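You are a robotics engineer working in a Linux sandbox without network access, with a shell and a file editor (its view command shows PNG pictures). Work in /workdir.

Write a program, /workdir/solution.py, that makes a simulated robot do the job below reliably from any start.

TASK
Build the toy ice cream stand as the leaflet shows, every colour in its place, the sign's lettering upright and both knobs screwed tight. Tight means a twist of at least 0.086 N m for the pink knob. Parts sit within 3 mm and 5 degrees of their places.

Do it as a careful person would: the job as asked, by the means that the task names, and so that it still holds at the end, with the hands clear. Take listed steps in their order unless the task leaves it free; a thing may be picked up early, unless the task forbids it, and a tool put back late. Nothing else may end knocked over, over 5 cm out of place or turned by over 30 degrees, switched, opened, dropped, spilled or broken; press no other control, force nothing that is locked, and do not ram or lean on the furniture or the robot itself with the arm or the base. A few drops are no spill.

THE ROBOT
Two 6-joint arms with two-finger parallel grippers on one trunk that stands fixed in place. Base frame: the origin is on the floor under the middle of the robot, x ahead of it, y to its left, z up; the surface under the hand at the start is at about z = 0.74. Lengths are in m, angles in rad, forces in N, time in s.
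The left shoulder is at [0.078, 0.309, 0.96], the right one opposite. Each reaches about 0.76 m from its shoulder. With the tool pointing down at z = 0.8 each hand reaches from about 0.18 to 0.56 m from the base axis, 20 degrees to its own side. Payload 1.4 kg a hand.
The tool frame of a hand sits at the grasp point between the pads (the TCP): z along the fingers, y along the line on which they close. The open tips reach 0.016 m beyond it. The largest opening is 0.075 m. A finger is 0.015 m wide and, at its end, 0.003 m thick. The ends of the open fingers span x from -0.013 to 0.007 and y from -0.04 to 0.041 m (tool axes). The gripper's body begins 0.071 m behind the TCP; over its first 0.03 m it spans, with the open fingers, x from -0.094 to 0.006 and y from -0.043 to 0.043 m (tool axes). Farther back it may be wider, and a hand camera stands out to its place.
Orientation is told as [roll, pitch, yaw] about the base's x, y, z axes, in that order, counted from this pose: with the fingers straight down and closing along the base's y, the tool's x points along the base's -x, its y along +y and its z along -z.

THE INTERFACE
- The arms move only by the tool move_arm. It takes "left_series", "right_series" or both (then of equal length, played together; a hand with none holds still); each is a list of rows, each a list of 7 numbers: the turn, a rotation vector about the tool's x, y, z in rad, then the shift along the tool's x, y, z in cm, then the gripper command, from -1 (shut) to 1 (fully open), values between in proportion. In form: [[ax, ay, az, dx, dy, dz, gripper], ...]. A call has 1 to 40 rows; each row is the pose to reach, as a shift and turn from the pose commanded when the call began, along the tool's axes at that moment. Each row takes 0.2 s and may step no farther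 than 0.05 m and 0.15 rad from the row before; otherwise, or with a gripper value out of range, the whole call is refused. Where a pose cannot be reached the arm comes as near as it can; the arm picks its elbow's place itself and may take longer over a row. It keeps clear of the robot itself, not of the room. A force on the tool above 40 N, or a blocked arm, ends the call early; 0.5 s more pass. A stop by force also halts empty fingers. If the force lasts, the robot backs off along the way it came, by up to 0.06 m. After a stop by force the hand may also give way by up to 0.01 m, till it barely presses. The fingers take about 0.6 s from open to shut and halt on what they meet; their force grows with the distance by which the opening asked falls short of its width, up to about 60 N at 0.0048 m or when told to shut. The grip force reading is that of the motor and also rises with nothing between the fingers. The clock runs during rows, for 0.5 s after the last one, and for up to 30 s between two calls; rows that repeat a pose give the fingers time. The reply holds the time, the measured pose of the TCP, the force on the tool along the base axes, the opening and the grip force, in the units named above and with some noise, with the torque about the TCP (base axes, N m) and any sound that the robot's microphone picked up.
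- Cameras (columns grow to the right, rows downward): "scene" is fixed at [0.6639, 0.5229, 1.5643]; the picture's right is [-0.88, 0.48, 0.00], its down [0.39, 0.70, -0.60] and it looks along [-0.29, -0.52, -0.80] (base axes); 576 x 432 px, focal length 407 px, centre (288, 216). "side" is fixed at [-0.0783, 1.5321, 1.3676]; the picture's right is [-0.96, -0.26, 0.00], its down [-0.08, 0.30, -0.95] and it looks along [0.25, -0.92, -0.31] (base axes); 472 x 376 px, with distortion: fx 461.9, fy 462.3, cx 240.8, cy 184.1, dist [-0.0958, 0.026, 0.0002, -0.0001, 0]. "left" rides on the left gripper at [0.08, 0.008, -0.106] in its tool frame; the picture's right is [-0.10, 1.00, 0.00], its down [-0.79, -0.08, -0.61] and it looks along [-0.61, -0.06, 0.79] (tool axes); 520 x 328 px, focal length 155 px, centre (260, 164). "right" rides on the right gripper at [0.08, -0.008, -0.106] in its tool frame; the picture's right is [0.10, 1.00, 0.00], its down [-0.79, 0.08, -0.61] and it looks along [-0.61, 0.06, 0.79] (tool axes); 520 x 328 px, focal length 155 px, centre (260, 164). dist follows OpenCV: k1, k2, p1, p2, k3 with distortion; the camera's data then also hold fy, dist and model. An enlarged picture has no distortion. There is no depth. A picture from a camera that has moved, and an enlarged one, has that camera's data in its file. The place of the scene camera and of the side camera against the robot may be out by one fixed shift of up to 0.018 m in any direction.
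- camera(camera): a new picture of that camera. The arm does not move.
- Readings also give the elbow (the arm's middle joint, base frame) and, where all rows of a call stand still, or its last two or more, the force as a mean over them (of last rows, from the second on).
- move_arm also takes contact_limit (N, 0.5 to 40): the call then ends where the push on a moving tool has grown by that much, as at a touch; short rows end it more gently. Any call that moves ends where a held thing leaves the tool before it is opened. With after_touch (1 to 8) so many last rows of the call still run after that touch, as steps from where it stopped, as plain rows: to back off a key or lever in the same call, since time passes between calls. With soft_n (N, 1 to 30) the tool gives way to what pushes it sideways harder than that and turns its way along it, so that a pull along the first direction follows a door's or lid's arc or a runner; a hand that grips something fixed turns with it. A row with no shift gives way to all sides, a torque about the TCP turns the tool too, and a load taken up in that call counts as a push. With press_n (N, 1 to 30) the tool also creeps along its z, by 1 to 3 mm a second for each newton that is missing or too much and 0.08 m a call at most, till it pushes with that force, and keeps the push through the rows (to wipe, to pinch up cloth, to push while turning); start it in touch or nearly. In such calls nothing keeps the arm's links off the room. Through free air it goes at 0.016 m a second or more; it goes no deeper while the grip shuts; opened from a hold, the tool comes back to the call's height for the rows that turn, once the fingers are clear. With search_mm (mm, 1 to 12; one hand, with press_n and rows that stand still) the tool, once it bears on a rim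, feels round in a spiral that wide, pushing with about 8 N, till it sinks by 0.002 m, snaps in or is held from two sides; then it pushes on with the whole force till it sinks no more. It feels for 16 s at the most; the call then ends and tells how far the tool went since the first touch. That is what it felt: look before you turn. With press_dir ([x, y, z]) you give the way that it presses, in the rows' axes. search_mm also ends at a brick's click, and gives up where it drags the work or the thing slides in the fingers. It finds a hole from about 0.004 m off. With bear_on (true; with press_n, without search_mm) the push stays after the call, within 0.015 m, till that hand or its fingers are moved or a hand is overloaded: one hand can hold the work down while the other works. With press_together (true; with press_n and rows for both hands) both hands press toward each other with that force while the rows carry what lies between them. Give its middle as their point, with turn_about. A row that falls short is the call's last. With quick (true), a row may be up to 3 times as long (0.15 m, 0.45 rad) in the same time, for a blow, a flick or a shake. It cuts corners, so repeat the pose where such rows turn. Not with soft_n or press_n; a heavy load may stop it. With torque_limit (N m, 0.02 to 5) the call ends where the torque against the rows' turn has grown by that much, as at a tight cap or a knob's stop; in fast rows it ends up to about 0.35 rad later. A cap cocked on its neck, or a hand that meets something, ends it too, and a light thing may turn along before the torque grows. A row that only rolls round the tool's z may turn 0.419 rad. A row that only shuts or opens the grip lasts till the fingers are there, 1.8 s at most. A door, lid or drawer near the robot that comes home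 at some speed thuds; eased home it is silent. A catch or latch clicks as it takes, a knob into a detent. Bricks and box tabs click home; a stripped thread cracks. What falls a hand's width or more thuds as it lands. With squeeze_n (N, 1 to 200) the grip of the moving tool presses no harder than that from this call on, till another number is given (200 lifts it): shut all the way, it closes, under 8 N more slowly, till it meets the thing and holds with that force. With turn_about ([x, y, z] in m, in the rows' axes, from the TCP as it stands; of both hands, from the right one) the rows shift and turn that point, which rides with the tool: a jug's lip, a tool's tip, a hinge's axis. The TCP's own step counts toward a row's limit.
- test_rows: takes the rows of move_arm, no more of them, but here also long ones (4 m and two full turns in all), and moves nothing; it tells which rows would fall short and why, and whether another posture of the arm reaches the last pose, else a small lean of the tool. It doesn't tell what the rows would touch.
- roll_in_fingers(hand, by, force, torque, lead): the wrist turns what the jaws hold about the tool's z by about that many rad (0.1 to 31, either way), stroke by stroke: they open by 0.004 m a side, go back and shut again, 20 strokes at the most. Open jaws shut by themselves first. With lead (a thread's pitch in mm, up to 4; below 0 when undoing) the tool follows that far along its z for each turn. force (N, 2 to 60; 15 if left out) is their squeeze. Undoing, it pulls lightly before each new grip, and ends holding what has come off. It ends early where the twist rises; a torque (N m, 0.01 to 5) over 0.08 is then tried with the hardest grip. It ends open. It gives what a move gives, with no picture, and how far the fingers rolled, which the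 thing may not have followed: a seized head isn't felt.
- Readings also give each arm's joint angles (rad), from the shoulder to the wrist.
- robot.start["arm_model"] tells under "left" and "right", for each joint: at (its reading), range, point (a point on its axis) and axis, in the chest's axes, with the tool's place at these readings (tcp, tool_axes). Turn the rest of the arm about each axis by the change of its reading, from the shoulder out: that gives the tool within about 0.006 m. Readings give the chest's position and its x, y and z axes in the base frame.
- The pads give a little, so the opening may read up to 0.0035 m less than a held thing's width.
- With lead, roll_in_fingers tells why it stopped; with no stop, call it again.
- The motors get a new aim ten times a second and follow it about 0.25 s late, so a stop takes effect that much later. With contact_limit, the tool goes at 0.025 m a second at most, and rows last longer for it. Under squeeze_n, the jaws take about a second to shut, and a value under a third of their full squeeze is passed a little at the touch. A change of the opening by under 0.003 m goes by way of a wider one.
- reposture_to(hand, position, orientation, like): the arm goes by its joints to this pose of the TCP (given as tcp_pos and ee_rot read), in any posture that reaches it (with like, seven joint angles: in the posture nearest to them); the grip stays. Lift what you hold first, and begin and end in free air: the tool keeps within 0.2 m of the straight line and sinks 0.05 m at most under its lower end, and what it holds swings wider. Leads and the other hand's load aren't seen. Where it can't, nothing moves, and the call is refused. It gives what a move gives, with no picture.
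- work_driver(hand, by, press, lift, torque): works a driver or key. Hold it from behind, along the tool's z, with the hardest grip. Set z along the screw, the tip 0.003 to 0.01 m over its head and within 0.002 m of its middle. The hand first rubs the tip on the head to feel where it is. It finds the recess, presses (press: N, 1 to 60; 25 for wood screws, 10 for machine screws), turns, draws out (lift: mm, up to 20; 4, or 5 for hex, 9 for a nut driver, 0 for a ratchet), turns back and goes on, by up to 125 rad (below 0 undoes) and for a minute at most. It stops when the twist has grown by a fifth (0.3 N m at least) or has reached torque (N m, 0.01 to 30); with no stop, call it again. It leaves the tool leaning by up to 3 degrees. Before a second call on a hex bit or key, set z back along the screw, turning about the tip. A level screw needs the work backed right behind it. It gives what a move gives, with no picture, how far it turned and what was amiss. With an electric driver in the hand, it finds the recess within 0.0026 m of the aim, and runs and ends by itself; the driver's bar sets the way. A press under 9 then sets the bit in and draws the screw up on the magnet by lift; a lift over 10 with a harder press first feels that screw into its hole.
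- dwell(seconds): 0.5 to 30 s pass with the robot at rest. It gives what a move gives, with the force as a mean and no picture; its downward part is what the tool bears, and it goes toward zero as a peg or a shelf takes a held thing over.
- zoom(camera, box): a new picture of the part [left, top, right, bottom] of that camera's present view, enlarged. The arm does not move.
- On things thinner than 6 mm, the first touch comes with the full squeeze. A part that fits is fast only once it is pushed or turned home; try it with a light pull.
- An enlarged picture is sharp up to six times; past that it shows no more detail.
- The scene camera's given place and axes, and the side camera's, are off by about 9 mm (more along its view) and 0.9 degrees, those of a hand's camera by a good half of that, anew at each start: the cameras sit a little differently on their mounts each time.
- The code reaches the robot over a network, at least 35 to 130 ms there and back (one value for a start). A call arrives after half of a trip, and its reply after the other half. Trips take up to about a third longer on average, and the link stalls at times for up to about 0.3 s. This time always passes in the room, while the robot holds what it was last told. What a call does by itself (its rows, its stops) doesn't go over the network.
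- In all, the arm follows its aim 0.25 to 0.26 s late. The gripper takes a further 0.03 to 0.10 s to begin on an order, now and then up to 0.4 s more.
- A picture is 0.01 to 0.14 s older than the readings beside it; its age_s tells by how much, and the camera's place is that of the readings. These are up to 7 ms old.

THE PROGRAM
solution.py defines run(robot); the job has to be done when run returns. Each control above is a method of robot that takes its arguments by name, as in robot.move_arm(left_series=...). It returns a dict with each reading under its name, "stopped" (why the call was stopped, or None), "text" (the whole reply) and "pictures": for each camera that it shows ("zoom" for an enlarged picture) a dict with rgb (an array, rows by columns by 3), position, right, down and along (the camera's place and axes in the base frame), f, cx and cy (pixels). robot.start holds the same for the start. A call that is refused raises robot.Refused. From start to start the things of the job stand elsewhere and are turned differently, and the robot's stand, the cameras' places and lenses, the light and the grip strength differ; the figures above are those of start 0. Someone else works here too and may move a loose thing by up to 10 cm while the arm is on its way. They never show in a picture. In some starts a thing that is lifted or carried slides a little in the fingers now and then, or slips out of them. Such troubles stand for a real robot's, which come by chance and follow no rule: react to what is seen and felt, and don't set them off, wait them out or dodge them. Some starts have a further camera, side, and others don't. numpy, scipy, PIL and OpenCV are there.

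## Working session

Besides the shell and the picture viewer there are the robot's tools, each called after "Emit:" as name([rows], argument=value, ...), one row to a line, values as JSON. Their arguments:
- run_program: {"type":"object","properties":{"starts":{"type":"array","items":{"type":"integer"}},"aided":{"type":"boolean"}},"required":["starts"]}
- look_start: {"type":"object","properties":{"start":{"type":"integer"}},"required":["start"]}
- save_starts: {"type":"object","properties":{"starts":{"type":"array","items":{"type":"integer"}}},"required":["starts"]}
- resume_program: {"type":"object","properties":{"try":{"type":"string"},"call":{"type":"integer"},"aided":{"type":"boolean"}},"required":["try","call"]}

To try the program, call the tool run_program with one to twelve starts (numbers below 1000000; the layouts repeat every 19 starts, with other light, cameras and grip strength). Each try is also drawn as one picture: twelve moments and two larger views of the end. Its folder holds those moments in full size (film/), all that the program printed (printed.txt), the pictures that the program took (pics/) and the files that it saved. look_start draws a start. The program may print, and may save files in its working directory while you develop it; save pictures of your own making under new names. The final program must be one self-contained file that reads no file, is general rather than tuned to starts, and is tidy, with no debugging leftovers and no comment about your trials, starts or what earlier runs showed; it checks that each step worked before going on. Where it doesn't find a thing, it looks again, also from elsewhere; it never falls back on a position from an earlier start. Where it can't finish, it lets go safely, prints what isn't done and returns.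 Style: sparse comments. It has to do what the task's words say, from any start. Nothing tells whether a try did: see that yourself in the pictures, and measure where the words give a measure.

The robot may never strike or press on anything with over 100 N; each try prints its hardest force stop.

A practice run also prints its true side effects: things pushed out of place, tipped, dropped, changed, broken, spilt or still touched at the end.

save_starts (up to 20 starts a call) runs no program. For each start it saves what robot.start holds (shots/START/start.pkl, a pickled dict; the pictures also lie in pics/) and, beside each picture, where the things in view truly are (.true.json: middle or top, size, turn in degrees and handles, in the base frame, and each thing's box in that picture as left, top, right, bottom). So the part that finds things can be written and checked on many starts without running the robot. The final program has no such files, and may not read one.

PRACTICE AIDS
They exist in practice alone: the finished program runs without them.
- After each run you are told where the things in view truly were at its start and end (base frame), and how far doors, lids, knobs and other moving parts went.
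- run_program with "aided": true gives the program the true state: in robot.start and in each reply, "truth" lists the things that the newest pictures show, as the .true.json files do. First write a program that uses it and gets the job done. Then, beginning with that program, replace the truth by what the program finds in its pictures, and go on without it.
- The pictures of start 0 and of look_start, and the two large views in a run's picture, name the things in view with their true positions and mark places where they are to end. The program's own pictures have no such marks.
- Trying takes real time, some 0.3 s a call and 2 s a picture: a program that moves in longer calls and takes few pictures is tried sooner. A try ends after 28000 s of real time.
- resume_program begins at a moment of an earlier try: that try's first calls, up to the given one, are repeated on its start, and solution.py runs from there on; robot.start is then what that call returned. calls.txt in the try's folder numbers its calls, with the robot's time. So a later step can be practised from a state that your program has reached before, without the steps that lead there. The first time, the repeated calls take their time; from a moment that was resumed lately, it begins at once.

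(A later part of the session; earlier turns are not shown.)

```bash
cd /workdir; wc -l src/*.py; cat src/g_scene.py
```

```text
   144 src/a_geo.py
   187 src/b_parts.py
   262 src/c_view.py
   252 src/d_arm.py
   141 src/e_find.py
   167 src/f_plan.py
   332 src/g_scene.py
   636 src/h_work.py
    80 src/x_dev.py
  2201 total


# ---------------------------------------------------------------- the scene

PARTS = {"sign": 1, "post": 2, "blue": 1, "purple": 1, "green": 1, "pink": 1, "yellow": 1, "brown": 1,
         "cherry": 1, "toffee": 1, "knob": 2, "cone": 3, "swirl": 1}
ORIGIN = Pose(np.zeros(3))
CELLS = [cube(0, 1) * [0.12, 0.125, 0.03] + [x, y, TABLE + 0.025]
         for x in (0.26, 0.45, 0.64) for y in np.arange(-0.42, 0.4, 0.2)]
PARKING = ((0.24, 0.42, 0.3), (0.19, 0.5, 0.8), (0.11, 0.54, 1.3))
LOOKOUTS = np.array([(0.27, 0.3, -0.3, 0.17), (0.33, 0.13, -0.2, 0.24), (0.45, 0.3, 0.0, 0.33)])


class Scene:
    """The arms, the cameras, and what is known of the things on the table."""

    def __init__(self, robot):
        self.arms = [Arm(robot, side) for side in SIDES]
        self.fixed = [Camera(robot, name) for name in ("scene", "side") if name in robot.start["pictures"]]
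        self.things, self.doubted, self.calibrated, self.counter = [Thing("trunk", ORIGIN)], [], [], None
        self.borders, self.chance = None, np.random.default_rng(0)

    def solids(self, *without):
        return [solid for thing in self.things if thing not in without for solid in thing.solids()]

    def obstacles(self, arm, *without):
        return self.solids(arm.held, *without) + [s for other in self.arms if other is not arm for s in other.solids()]

    def view(self, camera, points, most=6.0):
        picture = camera.take(points, most)
        robot_debug.keep(camera.name, picture, self)  #dbg
        for arm in self.arms:
            if arm.camera is camera:
                arm.set_reading(camera_pose(picture) * arm.mount.inv())
        return View(picture, camera.frame, lambda: [s for arm in self.arms for s in arm.solids(arm.camera is camera)])

    def sees(self, camera, points, *without):
        """The share of these points that a camera has a clear view of."""
        view = View(camera.first, camera.frame)
        blockers = self.solids(*without) + [s for arm in self.arms for s in arm.solids(arm.camera is camera)]
        return (view.inside(view.pixels(points)) & ~view.hidden(points, blockers)).mean()

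    def travel(self, arm, goal, margin=0.018):
        space = Space(arm, self.obstacles(arm), max(arm.width, 0 if arm.held else arm.opening), arm.held, TABLE + 0.06)
        for margin in (margin, margin, 0.009, 0.004):
            way = space.route(arm.pose, goal, margin)
            if way:
                arm.residue = np.zeros(6)
                say("travel", arm.side, margin, [w.p for w in way])  #dbg
                return arm.arrive(*way, step=min(2 * margin, 0.035), turn=min(7 * margin, 0.12))
        raise Trouble(f"no free way for the {arm.side} arm")

    def spread_arms(self):
        """Takes each arm to the parking place where it hides least of the table."""
        view = View(self.fixed[0].first, self.fixed[0].frame)
        grid = np.array([[x, y, TABLE + z] for x in np.arange(0.2, 0.7, 0.04) for y in np.arange(-0.48, 0.45, 0.04)
                         for z in (0, 0.15)])
        for arm in self.arms:
            side = -arm.chain.sign
            spots = [Pose([x, y * side, 1.0], tool_axes(yaw * side, 0.1)) for x, y, yaw in PARKING]
            arm.parking = min(spots, key=lambda spot: view.hidden(grid, arm.solids(pose=spot)).mean())
            arm.move(Pose([*arm.pose.p[:2] * [0.9, 1], 1.0], arm.pose.R), arm.parking, rest=1)

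    def park(self, arm):
        if norm(arm.pose.p - arm.parking.p) > 0.03:
            self.travel(arm, arm.parking)

    def make_way(self, arm):
        for other in self.arms:
            if other is not arm:
                self.park(other)

    def register(self, camera, frame):
        """Fits an uncertain frame that carries the camera to the counter. Returns whether that worked."""
        corners = self.counter.pose(self.counter.shape.vertices)
        sd = np.sqrt(np.diag(frame.cov))
        doubt = sd[:3].max() + sd[3:].max() * norm(corners[0] - frame.pose.p)
        view = self.view(camera, (corners[:, None] + cube(0, 0.005 + 1.2 * doubt)).reshape(-1, 3))
        local, cov, best = frame.local, frame.cov, (0, None)
        for k in range(12):
            x = self.chance.multivariate_normal(np.zeros(6), cov) * (k > 0)
            start = {frame: local * Pose(x[:3], mat(x[3:]))}
            count, share = fit([view], [self.counter], self.solids, 6, start)[view, self.counter]
            best = max(best, (share * min(1, count / 120), frame.local), key=lambda b: b[0])
            frame.local, frame.cov = local, cov
            if best[0] > 0.88 - 0.02 * k:
                break
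        say("register", camera.name, k, "%.2f" % best[0], "doubt %.4f" % doubt)  #dbg
        if best[0] < 0.5:
            return False
        if doubt > 0.012:
            frame.local = best[1]
            view = self.view(camera, corners)
            frame.local, frame.cov = local, cov
        report = fit([view], [self.counter], self.solids, 3, {frame: best[1]}, min(1, 0.002 / doubt))
        say("   final", report[view, self.counter])  #dbg
        if report[view, self.counter][1] > 0.6:
            return True
        frame.local, frame.cov = local, cov
        return False

    def calibrate(self, arm):
        registered = self.register(arm.camera, arm.hand)
        if registered:
            say("  hand off", arm.side, arm.pose.minus(arm.true(arm.read)) * 1000)  #dbg
            arm.learn()
        return registered

    def find_fingers(self, arm):
        """Measures where the fingers are against the hand's camera."""
        frame = Frame(ORIGIN, spread(0.005, 0.005, 0.005, 0.008, 0.008, 0.008))
        for width in (0.03, 0.07):
            arm.open_to(width)
            tips = [Thing(f"tip{side}", Pose([0, side * arm.width / 2, 0]), None, frame) for side in (-1, 1)]
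            view = self.view(arm.camera, arm.pose(cube(0, 1) * [0.015, width / 2 + 0.012, 0.018]))
            view.frame, view.screens = Frame(arm.camera.frame.local), list
            report = fit([view], tips, rounds=7)
            say("fingers", arm.side, frame.local.minus(ORIGIN) * 1000, list(report.values()))  #dbg
        if min(share for _, share in report.values()) < 0.4:
            return False
        arm.fingers = arm.fingers * frame.local
        arm.camera.frame.local = arm.fingers.inv() * arm.mount
        arm.set_reading(arm.read)
        return True

    def viewpoints(self, arm, point, heights, most):
        """Free and varied poses of a hand from which its camera sees a point."""
        rng, n = self.chance, 400
        yaw = heading(point - arm.chain.base) + rng.uniform(-0.7, 0.7, n)
        p = point * [1, 1, 0] - rz(yaw)[..., 0] * rng.uniform(0, 0.14, (n, 1)) + np.outer(rng.uniform(*heights, n), UP)
        poses = Pose(p, tool_axes(yaw + rng.uniform(-0.2, 0.2, n), rng.uniform(0.1, 0.7, n)))
        space = Space(arm, self.obstacles(arm), 0.075, arm.held, TABLE + 0.06)
        poses = poses[space.reach(poses) > 0.15]
        poses = poses[space.room(poses) > 0.028] if len(poses.p) else poses
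        if not len(poses.p):
            return []
        marks = np.c_[poses.p, 0.1 * poses.R.reshape(-1, 9)]
        return [poses[(marks == mark).all(1).argmax()] for mark in thinned(marks, 0.02, most)]

    def spot_counter(self, camera):
        """Places at which a camera that is not yet calibrated may see the counter, and their scores."""
        for found in islice(sightings([self.view(camera, CELLS[0], 1)], "counter", stances("counter"), []), 3):
            view, rated = self.view(camera, found.pose(found.shape.vertices * [1.3, 1.6, 1])).frozen(), []
            for turn in (0, np.pi):
                thing = Thing("counter", found.pose * Pose([0, 0, 0], rz(turn)))
                thing.loosen(0.015, 0.02, 0.02 if camera in self.fixed else 0.07, 0.08)
                fit([view], [thing], rounds=7)
                rated.append((belief([view], thing, [])[1], thing.pose))
            (score, pose), eye = max(rated, key=lambda r: r[0]), view.frame.pose.p
            say("counter", camera.name, [round(r[0], 2) for r in rated], pose.p, pose.yaw, pose.lean)  #dbg
            ray = pose.p - eye if camera in self.fixed else swing(pose.R[:, 2], UP) @ (pose.p - eye)
            yield score, Pose(eye + ray * (TABLE - eye[2]) / ray[2], rz(pose.yaw))
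            if score > 0.55:
                return

    def find_counter(self):
        rated = [(0.0, None), *self.spot_counter(self.fixed[0])]
        for arm in self.arms:
            if rated[-1][0] <= 0.55:
                arm.move(self.lookouts(arm, 0.05)[1], rest=1)
                rated += self.spot_counter(arm.camera)
                arm.move(arm.parking)
        score, pose = max(rated, key=lambda r: r[0])
        if score < 0.42:
            raise Trouble("the counter was not found")
        self.counter = Thing("counter", pose)
        self.things.append(self.counter)

    def calibrate_fixed(self):
        for arm in self.arms:
            self.park(arm)
        for camera in self.fixed:
            if camera not in self.calibrated and self.register(camera, camera.frame):
                self.calibrated.append(camera)
                camera.frame.cov = None

    def find_trunk(self):
        """Ties the world's axes to the robot's trunk, which is surer than the given places of the cameras."""
        views, rated = [self.view(camera, CELLS[0], 1) for camera in self.calibrated], []
        for x in (0, -0.02, 0.02, -0.04, 0.04):
            trunk = Thing("trunk", Pose([x, 0, 0]))
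            trunk.loosen(0.015, 1e-4, 1e-4, 0.01)
            rated.append((share_found(fit(views, [trunk], rounds=6), trunk), trunk.pose))
        share, pose = max(rated, key=lambda r: r[0])
        say("trunk", [round(r[0], 2) for r in rated], pose.p, pose.yaw)  #dbg
        if share > 0.55:
            for frame in [self.counter] + [camera.frame for camera in self.calibrated]:
                frame.local = pose.inv() * frame.local

    def survey(self):
        albums = self.overview() + self.look_round(0.02)
        score, stand = find(albums, "leaflet", [])
        say("leaflet %.2f" % score, stand and stand.pose.p)  #dbg
        if score > 0.25:
            self.things.append(stand)
        self.recognise(albums, 0.3)
        self.recognise(albums, 0.2)
        self.mark_table()

    def mark_table(self):
        """Only the area between the things as they first stand is sure to be table."""
        corners = np.vstack([thing.pose(thing.shape.vertices) for thing in self.things if thing.kind != "trunk"])
        self.borders = ConvexHull(corners[:, :2]).equations

    def calibrate_arms(self):
        for arm in self.arms:
            self.make_way(arm)
            for pose in self.viewpoints(arm, self.counter.centre, (0.85, 0.93), 3):
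                self.travel(arm, pose, 0.025)
                self.calibrate(arm)
                if not arm.fingers.p.any():
                    self.find_fingers(arm)
            self.park(arm)
            if not arm.fingers.p.any():
                raise Trouble(f"the {arm.side} fingers do not show")

    def album(self, camera, reach):
        """A whole picture, and enlargements of the table as far as it shows within reach."""
        views = [self.view(camera, CELLS[0], 1)]
        for cell in CELLS:
            middle = cell.mean(0)
            close = norm((middle - camera.frame.pose.p)[:2]) < reach
            if close and self.sees(camera, (cell + middle) / 2, *self.things) > 0.3:
                views.append(self.view(camera, cell))
        return [view.frozen() for view in views]

    def overview(self):
        return [self.album(camera, np.inf) for camera in self.calibrated]

    def lookouts(self, arm, stray):
        """Poses high above the table, which stray a little from one time to the next."""
        side, spots = -arm.chain.sign, LOOKOUTS + stray * self.chance.uniform(-1, 1, (3, 4)) * [0.5, 1, 3, 1]
        return [Pose([x, y * side, 1.03], tool_axes(yaw * side, tilt)) for x, y, yaw, tilt in spots]

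    def look_round(self, stray):
        albums = []
        for arm in self.arms:
            self.make_way(arm)
            for pose in self.lookouts(arm, stray):
                if Space(arm, self.obstacles(arm), 0.075).merit(stack([pose]), [0 * UP], 0.011)[0] > -np.inf:
                    self.travel(arm, pose)
                    if self.calibrate(arm):
                        albums.append(self.album(arm.camera, 0.36))
            self.park(arm)
        return albums

    def lacking(self):
        return [kind for kind, count in PARTS.items() for _ in range(count - sum(t.kind == kind for t in self.things))]

    def recognise(self, albums, least, fallen=False):
        """Adds the lacking parts that the albums show well enough, standing or, if need be, fallen over."""
        for kind in self.lacking():
            score, thing = find(albums, kind, self.solids(), False, self.doubted)
            say("find", kind, "%.2f" % score, thing and thing.pose.p, thing and "lean %.2f" % thing.pose.lean)  #dbg
            if fallen and score < 0.55:
                rival, lying = find(albums, kind, self.solids(), True, self.doubted)
                say("find", kind, "fallen %.2f" % rival, lying and lying.pose.p, lying and "lean %.2f" % lying.pose.lean)  #dbg
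                if rival > 1.15 * score:
                    score, thing = rival, lying
            if score > least:
                self.things.append(thing)
                self.add_holder()

    def add_holder(self):
        """Two posts that stand side by side stand in their holder."""
        feet = [thing.pose.p for thing in self.things if thing.kind == "post"]
        if self.things[-1].kind == "post" and len(feet) == 2 and abs(norm(feet[0] - feet[1]) - 0.056) < 0.012:
            self.things = [thing for thing in self.things if thing.kind != "holder"]
            self.things.append(Thing("holder", Pose([*np.mean(feet, 0)[:2], TABLE], rz(heading(feet[1] - feet[0])))))

    def forget(self, thing):
        self.things.remove(thing)
        self.doubted.append(thing)

    def follow_counter(self, albums):
        counter, views = self.counter, clearest(albums, self.counter)
        counter.loosen(0.003, 1e-5, 1e-5, 0.015)
        fit(views, [counter], self.solids)
        counter.cov, score = None, belief(views, counter, self.solids())[1]
        say("counter %.2f" % score, counter.pose.p, counter.pose.yaw)  #dbg
        if score < 0.3:
            better, found = find(albums, "counter", [])
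            if better > score + 0.1:
                counter.local = Pose([*found.pose.p[:2], TABLE], rz(found.pose.yaw))

    def unseen(self, albums, least):
        """The parts that the albums should show, but don't."""
        rated = [(thing, *belief(clearest(albums, thing), thing, self.solids()))
                 for thing in self.things if thing.kind in PARTS]
        say("beliefs", " ".join("%s:%.1f/%.0f" % (t.kind[:3], w, 100 * s) for t, w, s in rated))  #dbg
        return [thing for thing, weight, score in rated if weight > 0.5 and score < least]

    def review(self):
        """Checks all that is known against fresh pictures, and looks for what is lacking."""
        albums = self.overview()
        self.follow_counter(albums)
        self.recognise(albums, 0.52)
        if self.lacking() or self.unseen(albums, 0.15) or not albums:
            albums += self.look_round(0.05)
            for thing in self.unseen(albums, 0.15):
                self.forget(thing)
            self.recognise(albums, 0.3, fallen=True)
            self.recognise(albums, 0.2)

    def seek_lower(self, views, thing, best):
        """A tall thing that has slid down in the fingers still fits most of its old outline, so it is tried lower."""
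        pose, others = thing.pose, self.solids(thing)
        for drop in (0, 0.005, 0.01):
            lower = Thing(thing.kind, pose.raised(-drop), spread(0.002, 0.002, 0.002, 0.03, 0.03, 0.03))
            share = share_found(fit(views, [lower], others.copy, rounds=3), lower)
            if drop and share > best + 0.02:
                say("  slid", "%.2f > %.2f" % (share, best), lower.pose.minus(pose) * 1000)  #dbg
                thing.put(lower.pose, None, thing.parent)
            best = max(best, share)
        return best

    def look(self, arm, points, things, fixed_too=True, wide=False):
        """Fits the hand and these things to fresh pictures. Returns the share found of each thing's outline."""
        views = [self.view(arm.camera, points)]
        if wide:
            views.append(self.view(arm.camera, self.counter.pose(self.counter.shape.vertices)))
        for camera in self.calibrated * fixed_too:
            if self.sees(camera, points.mean(0) + (points - points.mean(0)) / 2, *things) > 0.2:
                views.append(self.view(camera, points))
                views[-1].frame = Frame(ORIGIN, spread(0.0015, 0.0015, 0.002, 0.0005, 0.0005, 0.001), camera.frame)
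        report = firm_fit(views, things, self.solids, arm.hand)
        found = {thing: share_found(report, thing) for thing in things}
        if arm.held in things:
            found[arm.held] = self.seek_lower([view.frozen() for view in views], arm.held, found[arm.held])
        robot_debug.draw(views, things, self)  #dbg
        say("  look", " ".join(f"{t.kind}:{found[t]:.2f}" + str([report[v, t][0] for v in views]) for t in things), "hand", arm.pose.minus(arm.true(arm.read)) * 1000)  #dbg
        return found
```

```bash
cd /workdir; sed -n 1,520p src/h_work.py
```

```text
# ---------------------------------------------------------------- the work

SQUEEZE = 50
LEANS = (0, 0.15, -0.15, 0.27, -0.27)
PITCH, THREAD, TWIST = 0.0015, 0.009, 0.2


class Seat:
    """A place on or beside the counter: where a part goes, how deep it slides in, and the seats that bear it."""

    def __init__(self, kind, local, depth=0.0, bearers=()):
        self.kind, self.local, self.depth, self.bearers = kind, local, depth, bearers
        self.thing, self.done = None, False

    def pose(self, counter):
        """Right over what bears it, as that truly stands."""
        pose = counter.pose * self.local
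        if not self.bearers:
            return pose
        tips = np.array([seat.thing.pose(seat.thing.shape.height * UP) for seat in self.bearers])
        turn = rz(heading(tips[1] - tips[0])) if len(tips) > 1 else pose.R
        return Pose([*tips.mean(0)[:2], pose.p[2]], turn)


def leaflet():
    """The seats in the order of the leaflet's steps. A knob's seat is where its thread begins."""
    def seat(kind, hole, z, depth, *bearers):
        return Seat(kind, Pose(np.r_[hole, z] / 1000), depth / 1000, bearers)

    seats = [seat("cone", hole, 18, 18) for hole in ROUND_HOLES]
    for z, row in ((74, "pink yellow blue"), (108, "brown green purple"), (142, "swirl cherry toffee")):
        seats += [seat(kind, hole, z, 11, below) for kind, hole, below in zip(row.split(), ROUND_HOLES, seats[-3:])]
    posts = [seat("post", hole, 18, 18) for hole in SQUARE_HOLES]
    sign = seat("sign", np.mean(SQUARE_HOLES, 0), 178, 52, *posts)
    return seats + posts + [sign] + [seat("knob", hole, 227, 3, post) for hole, post in zip(SQUARE_HOLES, posts)]


def leaning(angle):
    """A turn of the sign about its long axis."""
    return ORIGIN.twisted(np.array([0, 0, 0, angle, 0, 0]), 0.026 * UP)


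def longest_run(free):
    """The length and the last index of the longest run round a ring."""
    best, length = (0, 0), 0
    for k in range(2 * len(free)):
        length = (length + 1) * free[k % len(free)]
        best = max(best, (length, k))
    return best


class Pick:
    """A way to take a thing. The hand may come in leaning; the thing then turns to it as the fingers shut."""

    def __init__(self, arm, thing, grasps, merit, lean):
        k = np.unravel_index(merit.argmax(), merit.shape)
        self.arm, self.thing, self.grasps, self.lean = arm, thing, grasps, lean
        self.merit, self.grasp, self.width = merit[k], grasps.poses[k], grasps.width[k[1]]

    @property
    def tool(self):
        return self.thing.pose * self.lean * self.grasp


class Builder(Scene):
    def __init__(self, robot):
        super().__init__(robot)
        self.seats, self.tried, self.foreseen, self.pushes, self.refusal = leaflet(), [], set(), 0, robot.Refused
        self.sign_seat = next(seat for seat in self.seats if seat.kind == "sign")
        self.chores = [self.spread_arms, self.find_counter, self.calibrate_fixed, self.find_trunk, self.survey,
                       self.calibrate_arms]

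    def loose(self):
        fixed = [seat.thing for seat in self.seats]
        return [thing for thing in self.things if thing not in fixed and thing.kind in PARTS]

    def forget(self, thing):
        super().forget(thing)
        for seat in self.seats:
            if seat.thing is thing:
                seat.thing, seat.done = None, False

    def near(self, point, radius):
        return [thing for thing in self.things if thing.kind in [*PARTS, "counter"]
                and norm(thing.pose(thing.shape.skin) - point, axis=1).min() < radius]

    # ------------------------------------------------------------ choosing

    @contextmanager
    def imagining(self, gone=(), up_to=None):
        """Plans as if some things were gone, and as if the stand were built up to a seat."""
        real, count = self.things, self.seats.index(up_to) if up_to else 0
        ahead = [seat for seat in self.seats[:count] if not seat.thing]
        for seat in ahead:
            seat.thing = Thing(seat.kind, seat.pose(self.counter))
        self.things = [thing for thing in real if thing not in gone] + [seat.thing for seat in ahead]
        yield
        self.things = real
        for seat in ahead:
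            seat.thing = None

    def rate_pick(self, arm, grasps, thing, pose, lean=ORIGIN):
        """The merit of each grasp on the thing at a pose; less for those like one that has failed."""
        solids = self.solids(thing) + Thing(thing.kind, pose).solids()
        merit = grasps.rate(arm, solids, pose * lean, grasps.slack, 0.016 * (thing.kind == "post"))
        tools = pose * lean * grasps.poses
        for failed in self.tried:
            if failed.arm is arm:
                apart = norm(tools.R - failed.tool.R, axis=(2, 3)) / 0.5 + norm(tools.p - failed.tool.p, axis=2) / 0.05
                merit -= 1.5 * np.exp(-apart ** 2)
        return merit

    def rate_place(self, arm, grasps, thing, seat):
        return grasps.rate(arm, self.solids(thing), seat.pose(self.counter), 0.012, seat.depth).max(0) - grasps.cost

    def openings(self, grasps, thing):
        """Each arm and lean with which there is a grasp on a thing, and the merits of the grasps."""
        found = []
        for arm, angle in product(self.arms, LEANS if thing.kind == "sign" else (0,)):
            merit = self.rate_pick(arm, grasps, thing, thing.pose, leaning(angle)) - 4 * abs(angle)
            if np.isfinite(merit).any():
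                found.append((arm, thing, merit, leaning(angle)))
        return found

    def ease(self, grasps, thing, gone, up_to=None):
        """The merit of the best grasp on a thing in an imagined scene."""
        with self.imagining(gone, up_to):
            return max((merit.max() for _, _, merit, _ in self.openings(grasps, thing)), default=-np.inf)

    def best_pick(self, grasps, openings, seat):
        picks = [Pick(arm, thing, grasps, merit + self.rate_place(arm, grasps, thing, seat), lean)
                 for arm, thing, merit, lean in openings]
        return max((pick for pick in picks if pick.merit > -np.inf), key=lambda pick: pick.merit, default=None)

    def spots(self, thing, near, lean=0.0):
        """Free places on the table where a thing may stand or lie, the nearest to a point first."""
        yaws = np.arange(12 if lean else 6 if thing.kind == "sign" else 1) * np.pi / 6
        tipped = mat([0, lean, 0])
        z = TABLE - (thing.shape.vertices @ tipped[2]).min()
        poses = stack([Pose([x, y, z], rz(yaw) @ tipped) for x in np.arange(0.25, 0.56, 0.03)
                       for y in np.arange(-0.36, 0.37, 0.03) for yaw in yaws])
        skins, room = poses(thing.shape.skin), np.full(len(poses.p), 0.06)
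        least_room(skins, 0.0, self.solids(thing), repeat(room))
        overhang = (skins[..., :2] @ self.borders[:, :2].T + self.borders[:, 2]).max((1, 2))
        free = (room > 0.022) & (skins[..., 0].min(1) > 0.21) & (overhang < 0.02)
        order = np.argsort((norm(poses.p - near, axis=1) - 3 * room)[free])
        chosen = []
        for pose in poses[free][order]:
            if not any(norm(pose.minus(other) * [1, 1, 1, 0, 0, 0.1]) < 0.05 for other in chosen):
                chosen.append(pose)
                yield Seat(thing.kind, self.counter.pose.inv() * pose)

    def relays(self, grasps, thing, openings, seat, lean=0.0):
        """Ways to set a thing on the table from where another grasp brings it to its seat."""
        onward = [(arm, self.rate_place(arm, grasps, thing, seat)) for arm in self.arms]
        midway = (thing.pose.p + seat.pose(self.counter).p) / 2
        for spot in islice(self.spots(thing, midway, lean), 60 * bool(openings)):
            merit = max((self.rate_pick(arm, grasps, thing, spot.pose(self.counter)) + m).max() for arm, m in onward)
            pick = merit > -np.inf and self.best_pick(grasps, openings, spot)
            if pick:
                yield min(merit, pick.merit), pick, spot

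    def clearings(self, grasps, thing):
        """Ways to set aside a loose thing that bars every grasp on this one."""
        barring = [other for other in self.near(thing.centre, 0.2) if other in self.loose() and other is not thing]
        if self.ease(grasps, thing, barring) == -np.inf:
            return
        for other in list(barring):
            if self.ease(grasps, thing, set(barring) - {other}) > -np.inf:
                barring.remove(other)
        self.foreseen -= set(barring)
        for other in barring:
            grips = Grasps(other.kind)
            openings = self.openings(grips, other)
            for spot in islice(self.spots(other, self.counter.pose.p * [0.8, 0, 1] + other.pose.p * [0, 1, 0]), 40):
                away = norm(spot.pose(self.counter).p - thing.pose.p) > 0.22
                pick = away and self.best_pick(grips, openings, spot)
                if pick:
                    yield pick.merit, pick, spot

    def detours(self, grasps, openings, seat):
        """The searches for roundabout ways to a seat: to stand a thing elsewhere, to lay it otherwise, to make room."""
        for thing in openings:
            yield self.relays(grasps, thing, openings[thing], seat)
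        for thing in openings:
            if thing.fallen:
                yield self.relays(grasps, thing, openings[thing], seat, min(thing.pose.lean, 1.65))
            if not any(openings.values()):
                yield self.clearings(grasps, thing)

    def shut_in(self, grasps, thing, gone, seat):
        """Whether the stand, once built up to a thing's seat, will make it hard to take it or to bring it there."""
        later = self.ease(grasps, thing, gone, seat)
        say("later", thing.kind, "%.1f" % later)  #dbg
        if later > 1.8 or later >= self.ease(grasps, thing, gone) - 0.5:
            return False
        with self.imagining(gone, seat):
            return later < 1.2 or not self.best_pick(grasps, self.openings(grasps, thing), seat)

    def rescue(self):
        """The pick and the spot that save a loose thing from being shut in by the growing stand, if there is need."""
        gone = []
        for seat in self.undone():
            things = [thing for thing in self.loose() if thing.kind == seat.kind]
            gone += things
            for thing in things:
                if thing not in self.foreseen:
                    grasps, ways = Grasps(thing.kind), []
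                    if self.shut_in(grasps, thing, gone, seat):
                        openings = self.openings(grasps, thing)
                        say("shut in", thing.kind, thing.pose.p, len(openings))  #dbg
                        if not openings:
                            continue
                        with self.imagining(up_to=seat):
                            ways = list(islice(self.relays(grasps, thing, openings, seat), 5))
                    self.foreseen.add(thing)
                    if ways:
                        return max(ways, key=lambda way: way[0])[1:]
        return None

    def cramped(self, thing):
        """Whether this is the sign, close to the trunk, and has not yet been pushed too often."""
        nearest = thing.pose(thing.shape.vertices)[:, 0].min()
        return thing.kind == "sign" and thing.pose.lean < 0.1 and nearest < 0.2 and self.pushes < 5

    def choose(self, seat):
        """The best pick toward filling a seat, and where to set that thing."""
        things = [thing for thing in self.loose() if thing.kind == seat.kind]
        grasps = Grasps(seat.kind, any(thing.fallen for thing in things))
        if not things:
            raise Trouble(f"the {seat.kind} was not found")
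        for grasps.closer in (0.0, 0.004):
            openings = {thing: self.openings(grasps, thing) for thing in things}
            pick = self.best_pick(grasps, sum(openings.values(), []), seat)
            if self.cramped(things[0]) and not (pick and pick.merit > 2) and self.ease_out(things[0]):
                return self.choose(seat)
            if any(openings.values()):
                break
        ways = [(pick.merit + 0.7, pick, seat)] if pick else []
        for detour in self.detours(grasps, openings, seat):
            if not any(merit > 1.5 for merit, _, _ in ways):
                ways += islice(detour, 5)
        if not ways:
            raise Trouble(f"no way to bring the {seat.kind}")
        return max(ways, key=lambda way: way[0])[1:]

    # ------------------------------------------------------------ taking and putting

    def approach(self, arm, thing, grasp, out):
        """Brings the tool from a direction to a pose on a thing, which it measures twice on the way."""
        self.make_way(arm)
        self.travel(arm, (thing.pose * grasp).shifted(0.05 * out))
        for gap in (0.022, 0.0):
            spot = arm.pose.p - 0.03 * out
            around = self.near(spot - 0.02 * out, 0.08)
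            for other in set(around) & set(self.loose()):
                other.unsettle(0.003, 0.02)
            if self.look(arm, cube(spot, 0.04), around, fixed_too=gap > 0).get(thing, 0) < 0.4:
                self.forget(thing)
                raise Trouble(f"the {thing.kind} is not where it was")
            arm.learn(lasting=False)
            check(thing)  #dbg
            goal = (thing.pose * grasp).shifted(gap * out)
            arm.advance(goal.shifted(0.016 * out), goal)
            if norm(arm.pose.p - goal.p) > 0.008 + gap / 3:
                raise Trouble(f"the fingers did not get to the {thing.kind}")

    def hooks(self, sign, inward, outward):
        """Ways to set the shut fingertips behind the back corner at one end of the sign, and to push from there."""
        R = np.array([swing(-UP, unit(a * inward - b * outward - UP)) @ rz(roll) @ DOWNWARD
                      for a in np.arange(3, 11) / 10 for b in np.arange(9) / 10 for roll in np.arange(48) * np.pi / 24])
        facing = unit(np.cross(UP, R[..., 0]))
        facing *= np.sign(facing @ inward)[:, None]
        R, facing = (values[abs(facing @ outward - 0.68) < 0.16] for values in (R, facing))
        corner = sign.pose.p - 0.135 * inward - 0.011 * outward + 0.011 * UP
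        tools = Pose(corner - 0.011 * facing - R @ [-0.0025, 0, 0.015], R)
        out, touch, push = -R[..., 2], 0.008 * facing, 0.012 * inward + 0.034 * outward
        for arm in self.arms:
            whole, rest = Space(arm, self.solids(), 0), Space(arm, self.solids(sign), 0)
            merit = np.minimum(whole.merit(tools, [0 * UP, 0.025 * out, 0.05 * out]),
                               rest.merit(tools, [touch, touch + push]))
            merit[whole.room(tools.shifted(0.6 * touch)) < 0.002] = -np.inf
            k = (merit + 0.2 * self.chance.random(len(merit))).argmax()
            yield merit[k] - 100 * corner[0], arm, tools[k], touch[k], push

    def ease_out(self, sign):
        """Swings an end of the sign away from the trunk. Returns whether there was a way to."""
        lengthwise, outward = (sign.pose.R * np.sign(sign.pose.R[0])).T[:2]
        hooks = [hook for inward in (lengthwise, -lengthwise) for hook in self.hooks(sign, inward, outward)]
        say("hooks", [(h[1].side, round(h[0], 2)) for h in hooks])  #dbg
        merit, arm, tool, touch, push = max(hooks, key=lambda hook: hook[0])
        if merit == -np.inf:
            return False
        self.pushes += 1
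        say("ease out", arm.side, merit, sign.pose.p, sign.pose.yaw, touch)  #dbg
        self.park(arm)
        arm.open_to(0.001)
        self.approach(arm, sign, sign.pose.inv() * tool, -tool.R[:, 2])
        start = arm.pose
        arm.advance(start.shifted(touch), start.shifted(touch + push), step=0.004)
        arm.nudge(-touch)
        arm.nudge(-0.055 * tool.R[:, 2])
        self.park(arm)
        self.things.remove(sign)
        self.review()
        return True

    def take(self, pick):
        arm, thing = pick.arm, pick.thing
        arm.opening, out = min(pick.width + pick.grasps.slack, 0.075), way_out(thing.kind, pick.tool)
        self.approach(arm, thing, pick.lean * pick.grasp, out)
        local = arm.pose.inv() * thing.pose * pick.lean
        say("  at grasp", arm.pose.minus(pick.tool) * 1000)  #dbg
        arm.open_to(0, squeeze_n=SQUEEZE)
        say("  width", arm.width, pick.width)  #dbg
        if abs(arm.width - pick.width + 0.001) > 0.006:
            raise Trouble(f"the fingers missed the {thing.kind}")
        local.p[1] -= local(pick.grasp(PAD))[1]
        arm.held, arm.hold, thing.local, thing.parent = thing, arm.width, local, arm.hand
        self.lift(arm, UP if thing.kind == "post" else out)

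    def lift(self, arm, out):
        """Raises the held thing: on a slant if the trunk hangs close over it, straight up off the posts."""
        if arm.held.kind == "sign" and arm.held.pose.p[2] > TABLE + 0.1:
            return arm.nudge((self.sign_seat.depth + 0.016) * UP, step=0.006)
        if arm.held.pose(arm.held.shape.vertices)[:, 0].min() < 0.19 and arm.held.kind != "post":
            space = Space(arm, self.obstacles(arm), arm.width, arm.held, 0.0)
            ways = unit(out + np.outer([0, 0.4, 1, 2.5], [1, 0, 0]))
            paths = [stack([arm.pose.shifted(way * d) for d in (0.012, 0.024, 0.035)]) for way in ways]
            out = ways[np.argmax([space.room(path).sum() for path in paths])]
            say("  slant", out)  #dbg
        arm.nudge(0.035 * out)

    def hover_look(self, arm, seat, slid, wide=False):
        """Measures the held thing, which may have slid by so many millimetres, against its seat."""
        thing, pose = arm.held, seat.pose(self.counter)
        things = [thing] + [other for other in self.near(pose.p, 0.13) if other not in self.loose()]
        local, supports = thing.local, [bearer.thing for bearer in seat.bearers] or [self.counter]
        for slid in (slid, 5, 12):
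            thing.local, thing.cov = local, spread(*[0.001 * slid] * 3, *[0.015 * slid] * 3)
            for other in set(things) - {thing, self.counter}:
                other.loosen(0.0004, 0.0003, 0.003, 0.005)
            points = np.vstack([thing.pose(thing.shape.skin), cube(pose.p + seat.depth * UP, 0.025 + 0.002 * slid)])
            found = self.look(arm, points, things, wide=wide)
            if found[thing] > 0.45:
                if seat.depth and min(found.get(support, 1) for support in supports) < 0.25:
                    arm.set_reading(arm.read)
                    raise Trouble(f"the place of the {thing.kind} is not where it was")
                arm.learn(lasting=found.get(self.counter, 0) > 0.6)
                check(thing)  #dbg
                return
            arm.set_reading(arm.read)
        thing.local = local
        raise Trouble(f"the {thing.kind} does not show in the fingers")

    def rate_turns(self, arm, seat):
        """The ways round in which the held thing fits a seat, and their merits."""
        turns = Grasps(seat.kind).turns
        tools = seat.pose(self.counter) * turns * arm.held.local.inv()
        space = Space(arm, self.obstacles(arm), arm.width + 0.012)
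        return turns, space.merit(tools, [0 * UP, seat.depth * UP, (seat.depth + 0.02) * UP], -0.002, 0.01)

    def press_home(self, arm, seat, over):
        """Whether the held thing has entered its seat and goes down. The sign may bind, and sinks when let go."""
        def height():
            return arm.held.pose.p[2] - seat.pose(self.counter).p[2]

        if height() > max(seat.depth - 0.006, 0.003):
            return False
        for stage in np.arange(seat.depth - 0.026, 0.005, -0.013):
            arm.advance(over(stage), step=0.004)
            say("  stage", arm.pose.minus(over(0)) * 1000, arm.force)  #dbg
        if seat.depth:
            arm.nudge(-(min(height(), 0.014) + 0.004) * UP, step=0.005)
        return height() < 0.0035 or seat.kind == "sign"

    def place(self, arm, seat):
        """Sets the held thing into a seat, and still holds it."""
        thing, depth, turn = arm.held, seat.depth, None

        def over(height):
            return seat.pose(self.counter).raised(height) * turns[turn] * thing.local.inv()

        for attempt in range(9):
            turns, merit = self.rate_turns(arm, seat)
            if merit.max() == -np.inf:
                raise Trouble(f"no way to set the {thing.kind} as it is held")
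            if turn is None or merit[turn] == -np.inf or norm(over(depth + 0.024).minus(arm.pose)[3:]) > 0.08:
                turn = merit.argmax()
                self.travel(arm, over(depth + 0.024))
                self.hover_look(arm, seat, 3, wide=True)
                continue
            aside = 0.0013 * (attempt > 2) * rz(2.5 * attempt)[0]
            arm.advance(over(depth + 0.018).shifted(aside), over(depth + 0.008).shifted(aside))
            self.hover_look(arm, seat, 1)
            say("  aim", thing.pose.minus(seat.pose(self.counter) * turns[turn]) * 1000)  #dbg
            if norm(over(depth + 0.008).minus(arm.pose) * [1, 1, 0.5, 0.1, 0.1, 0.1]) > 0.007:
                continue
            arm.advance(over(depth + 0.005).shifted(aside), over(max(depth - 0.013, -0.005)).shifted(aside), step=0.004)
            say("  down", thing.pose.minus(seat.pose(self.counter) * turns[turn]) * 1000, arm.force)  #dbg
            check(thing)  #dbg
            if self.on_thread(arm) if seat.kind == "knob" and depth else self.press_home(arm, seat, over):
                say("  home", thing.pose.minus(seat.pose(self.counter) * turns[turn]) * 1000, arm.force)  #dbg
                return
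            arm.nudge(0.037 * UP)
        raise Trouble(f"the {thing.kind} does not go in")

    def release(self, arm, seat):
        """Lets go, draws back, and checks that the thing sits in its seat."""
        thing, pose, arm.held = arm.held, seat.pose(self.counter), None
        left = thing.pose
        turn = pose.R @ rz(np.round((pose.inv() * left).yaw / (np.pi / 2)) * np.pi / 2)
        seated = Pose(pose.p if seat.depth else [*left.p[:2], pose.p[2]], turn)
        thing.put(seated, None, self.counter)
        arm.open_to(arm.width + 0.013)
        arm.nudge(0.045 * way_out(thing.kind, arm.pose), step=0.015)
        around = [other for other in self.near(pose.p, 0.1) if other not in self.loose()]
        for guess, doubt in ((seated, 1), (left, 2), (seated, 4)):
            thing.put(guess, None, self.counter)
            thing.loosen(0.001 * doubt, 0.002 * doubt, 0.01 * doubt, 0.02 * doubt)
            points = np.vstack([thing.pose(thing.shape.skin), cube(pose.p, 0.03)])
            found = self.look(arm, points, [thing] + around)[thing]
            arm.set_reading(arm.read)
            say("  confirm", thing.pose.minus(pose) * 1000)  #dbg
            check(thing)  #dbg
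            if found > 0.4:
                break
        else:
            self.forget(thing)
            raise Trouble(f"the {thing.kind} did not stay where it was set")
        if seat.depth and (norm(thing.pose.p - pose.p) > 0.003 or thing.pose.lean > 0.07):
            raise Trouble(f"the {thing.kind} does not sit right")
        seat.thing = thing

    def fill(self, seat):
        pick, target = self.rescue() or self.choose(seat)
        say("choose", pick.thing.kind, pick.arm.side, "%.1f" % pick.merit, "tilt %.0f" % np.degrees(np.pi - pick.grasp.lean), "grip", pick.grasp(PAD) * 1000, "lean %.2f" % pick.lean.lean, "RELAY" * (target is not seat), target.pose(self.counter).p)  #dbg
        self.tried.append(pick)
        self.take(pick)
        self.place(pick.arm, target)
        self.release(pick.arm, target)
        self.tried.pop()
        seat.done = target is seat and seat.kind != "knob"

    # ------------------------------------------------------------ the knobs

    def knob_gap(self, arm, knob):
        """How far a knob is from the sign's top. The posts have play, so the sign may have gone along."""
        sign = self.sign_seat.thing
        rest = sign.local
        sign.loosen(0.0015, 0.002, 0.015, 0.008)
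        knob.loosen(0.002, 0.002, 0.02, 0.02)
        found = self.look(arm, cube(knob.pose.p, 0.035), [knob, sign])
        gap = sign.pose.inv()(knob.pose.p)[2] - sign.shape.height
        sign.local, sign.cov = rest, None
        arm.set_reading(arm.read)
        say("  gap %.1f" % (1000 * gap))  #dbg
        if found[knob] < 0.3:
            raise Trouble("the knob does not show")
        return gap

    def on_thread(self, arm):
        """Whether the held knob has taken its thread. If so, a light pull lifts the post along."""
        if self.knob_gap(arm, arm.held) < THREAD + 0.0015:
            return True
        arm.nudge(0.015 * UP, step=0.004)
        taken = self.knob_gap(arm, arm.held) < THREAD + 0.003
        arm.nudge(-0.015 * UP, step=0.004)
        return taken

    def choose_stroke(self, seat):
        """The arm, the grasp and the range of yaws that give the longest stroke round a knob."""
        grasps, axis, strokes = Grasps("knob"), Pose(seat.pose(self.counter).p), []
        tools, step = axis * grasps.poses, grasps.yaws[1]
        for arm in self.arms:
            space = Space(arm, self.solids(seat.thing), 0.047)
            everywhere = np.full(tools.p.shape[:2], True)
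            merit = space.merit(tools[everywhere], [(-THREAD - 0.001) * UP, 0.006 * UP], 0.001)
            for sort, free in enumerate(np.isfinite(merit).reshape(everywhere.shape).T):
                length, last = longest_run(free)
                span, middle = min(length - 2, 20) * step, (last - (length - 1) / 2) * step
                worth = span - 0.4 * grasps.cost[sort] + 0.01 * length
                strokes.append((worth, span, arm, grasps.poses[0, sort], middle))
        _, span, arm, grasp, middle = max(strokes, key=lambda stroke: stroke[0])
        if span < 0.3:
            raise Trouble("no way to turn the knob")
        say("stroke", arm.side, "tilt %.0f" % np.degrees(np.pi - grasp.lean), grasp(PAD) * 1000, "span %.0f" % np.degrees(span))  #dbg
        return arm, grasp, middle + span / 2, middle - span / 2

    def tighten(self, seat):
        """Turns a knob clockwise, stroke by stroke, till it is down and yields no more to the twist."""
        knob, (arm, grasp, first, last) = seat.thing, self.choose_stroke(seat)
        home, middle = seat.pose(self.counter).p - THREAD * UP, (first + last) / 2
        gap, stops = knob.pose.p[2] - home[2], 0

        def at(yaw, height):
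            return Pose(home + height * UP, rz(yaw)) * grasp

        def yaw_now():
            return middle + wrap((arm.pose * grasp.inv()).yaw - middle)

        def arc(yaw, height, step=0.135):
            return [at(a, height) for a in np.linspace(yaw_now(), yaw, int(abs(yaw - yaw_now()) / step) + 2)[1:]]

        def measure():
            knob.put(Pose(home + gap * UP), None, self.counter)
            return np.clip(self.knob_gap(arm, knob), 0, THREAD + 0.003)

        self.make_way(arm)
        arm.opening = 0.047
        self.travel(arm, at(middle, gap + 0.025))
        self.look(arm, cube(knob.centre, 0.04), self.near(home, 0.05), wide=True)
        arm.learn(lasting=False)
        arm.move(at(middle, gap + 0.001), step=0.01)
        for count in range(int(THREAD / PITCH * 2 * np.pi / (first - last) * 1.5) + 6):
            if count % 5 == 0 or stops:
                gap = measure()
            if stops and gap > 0.002:
```

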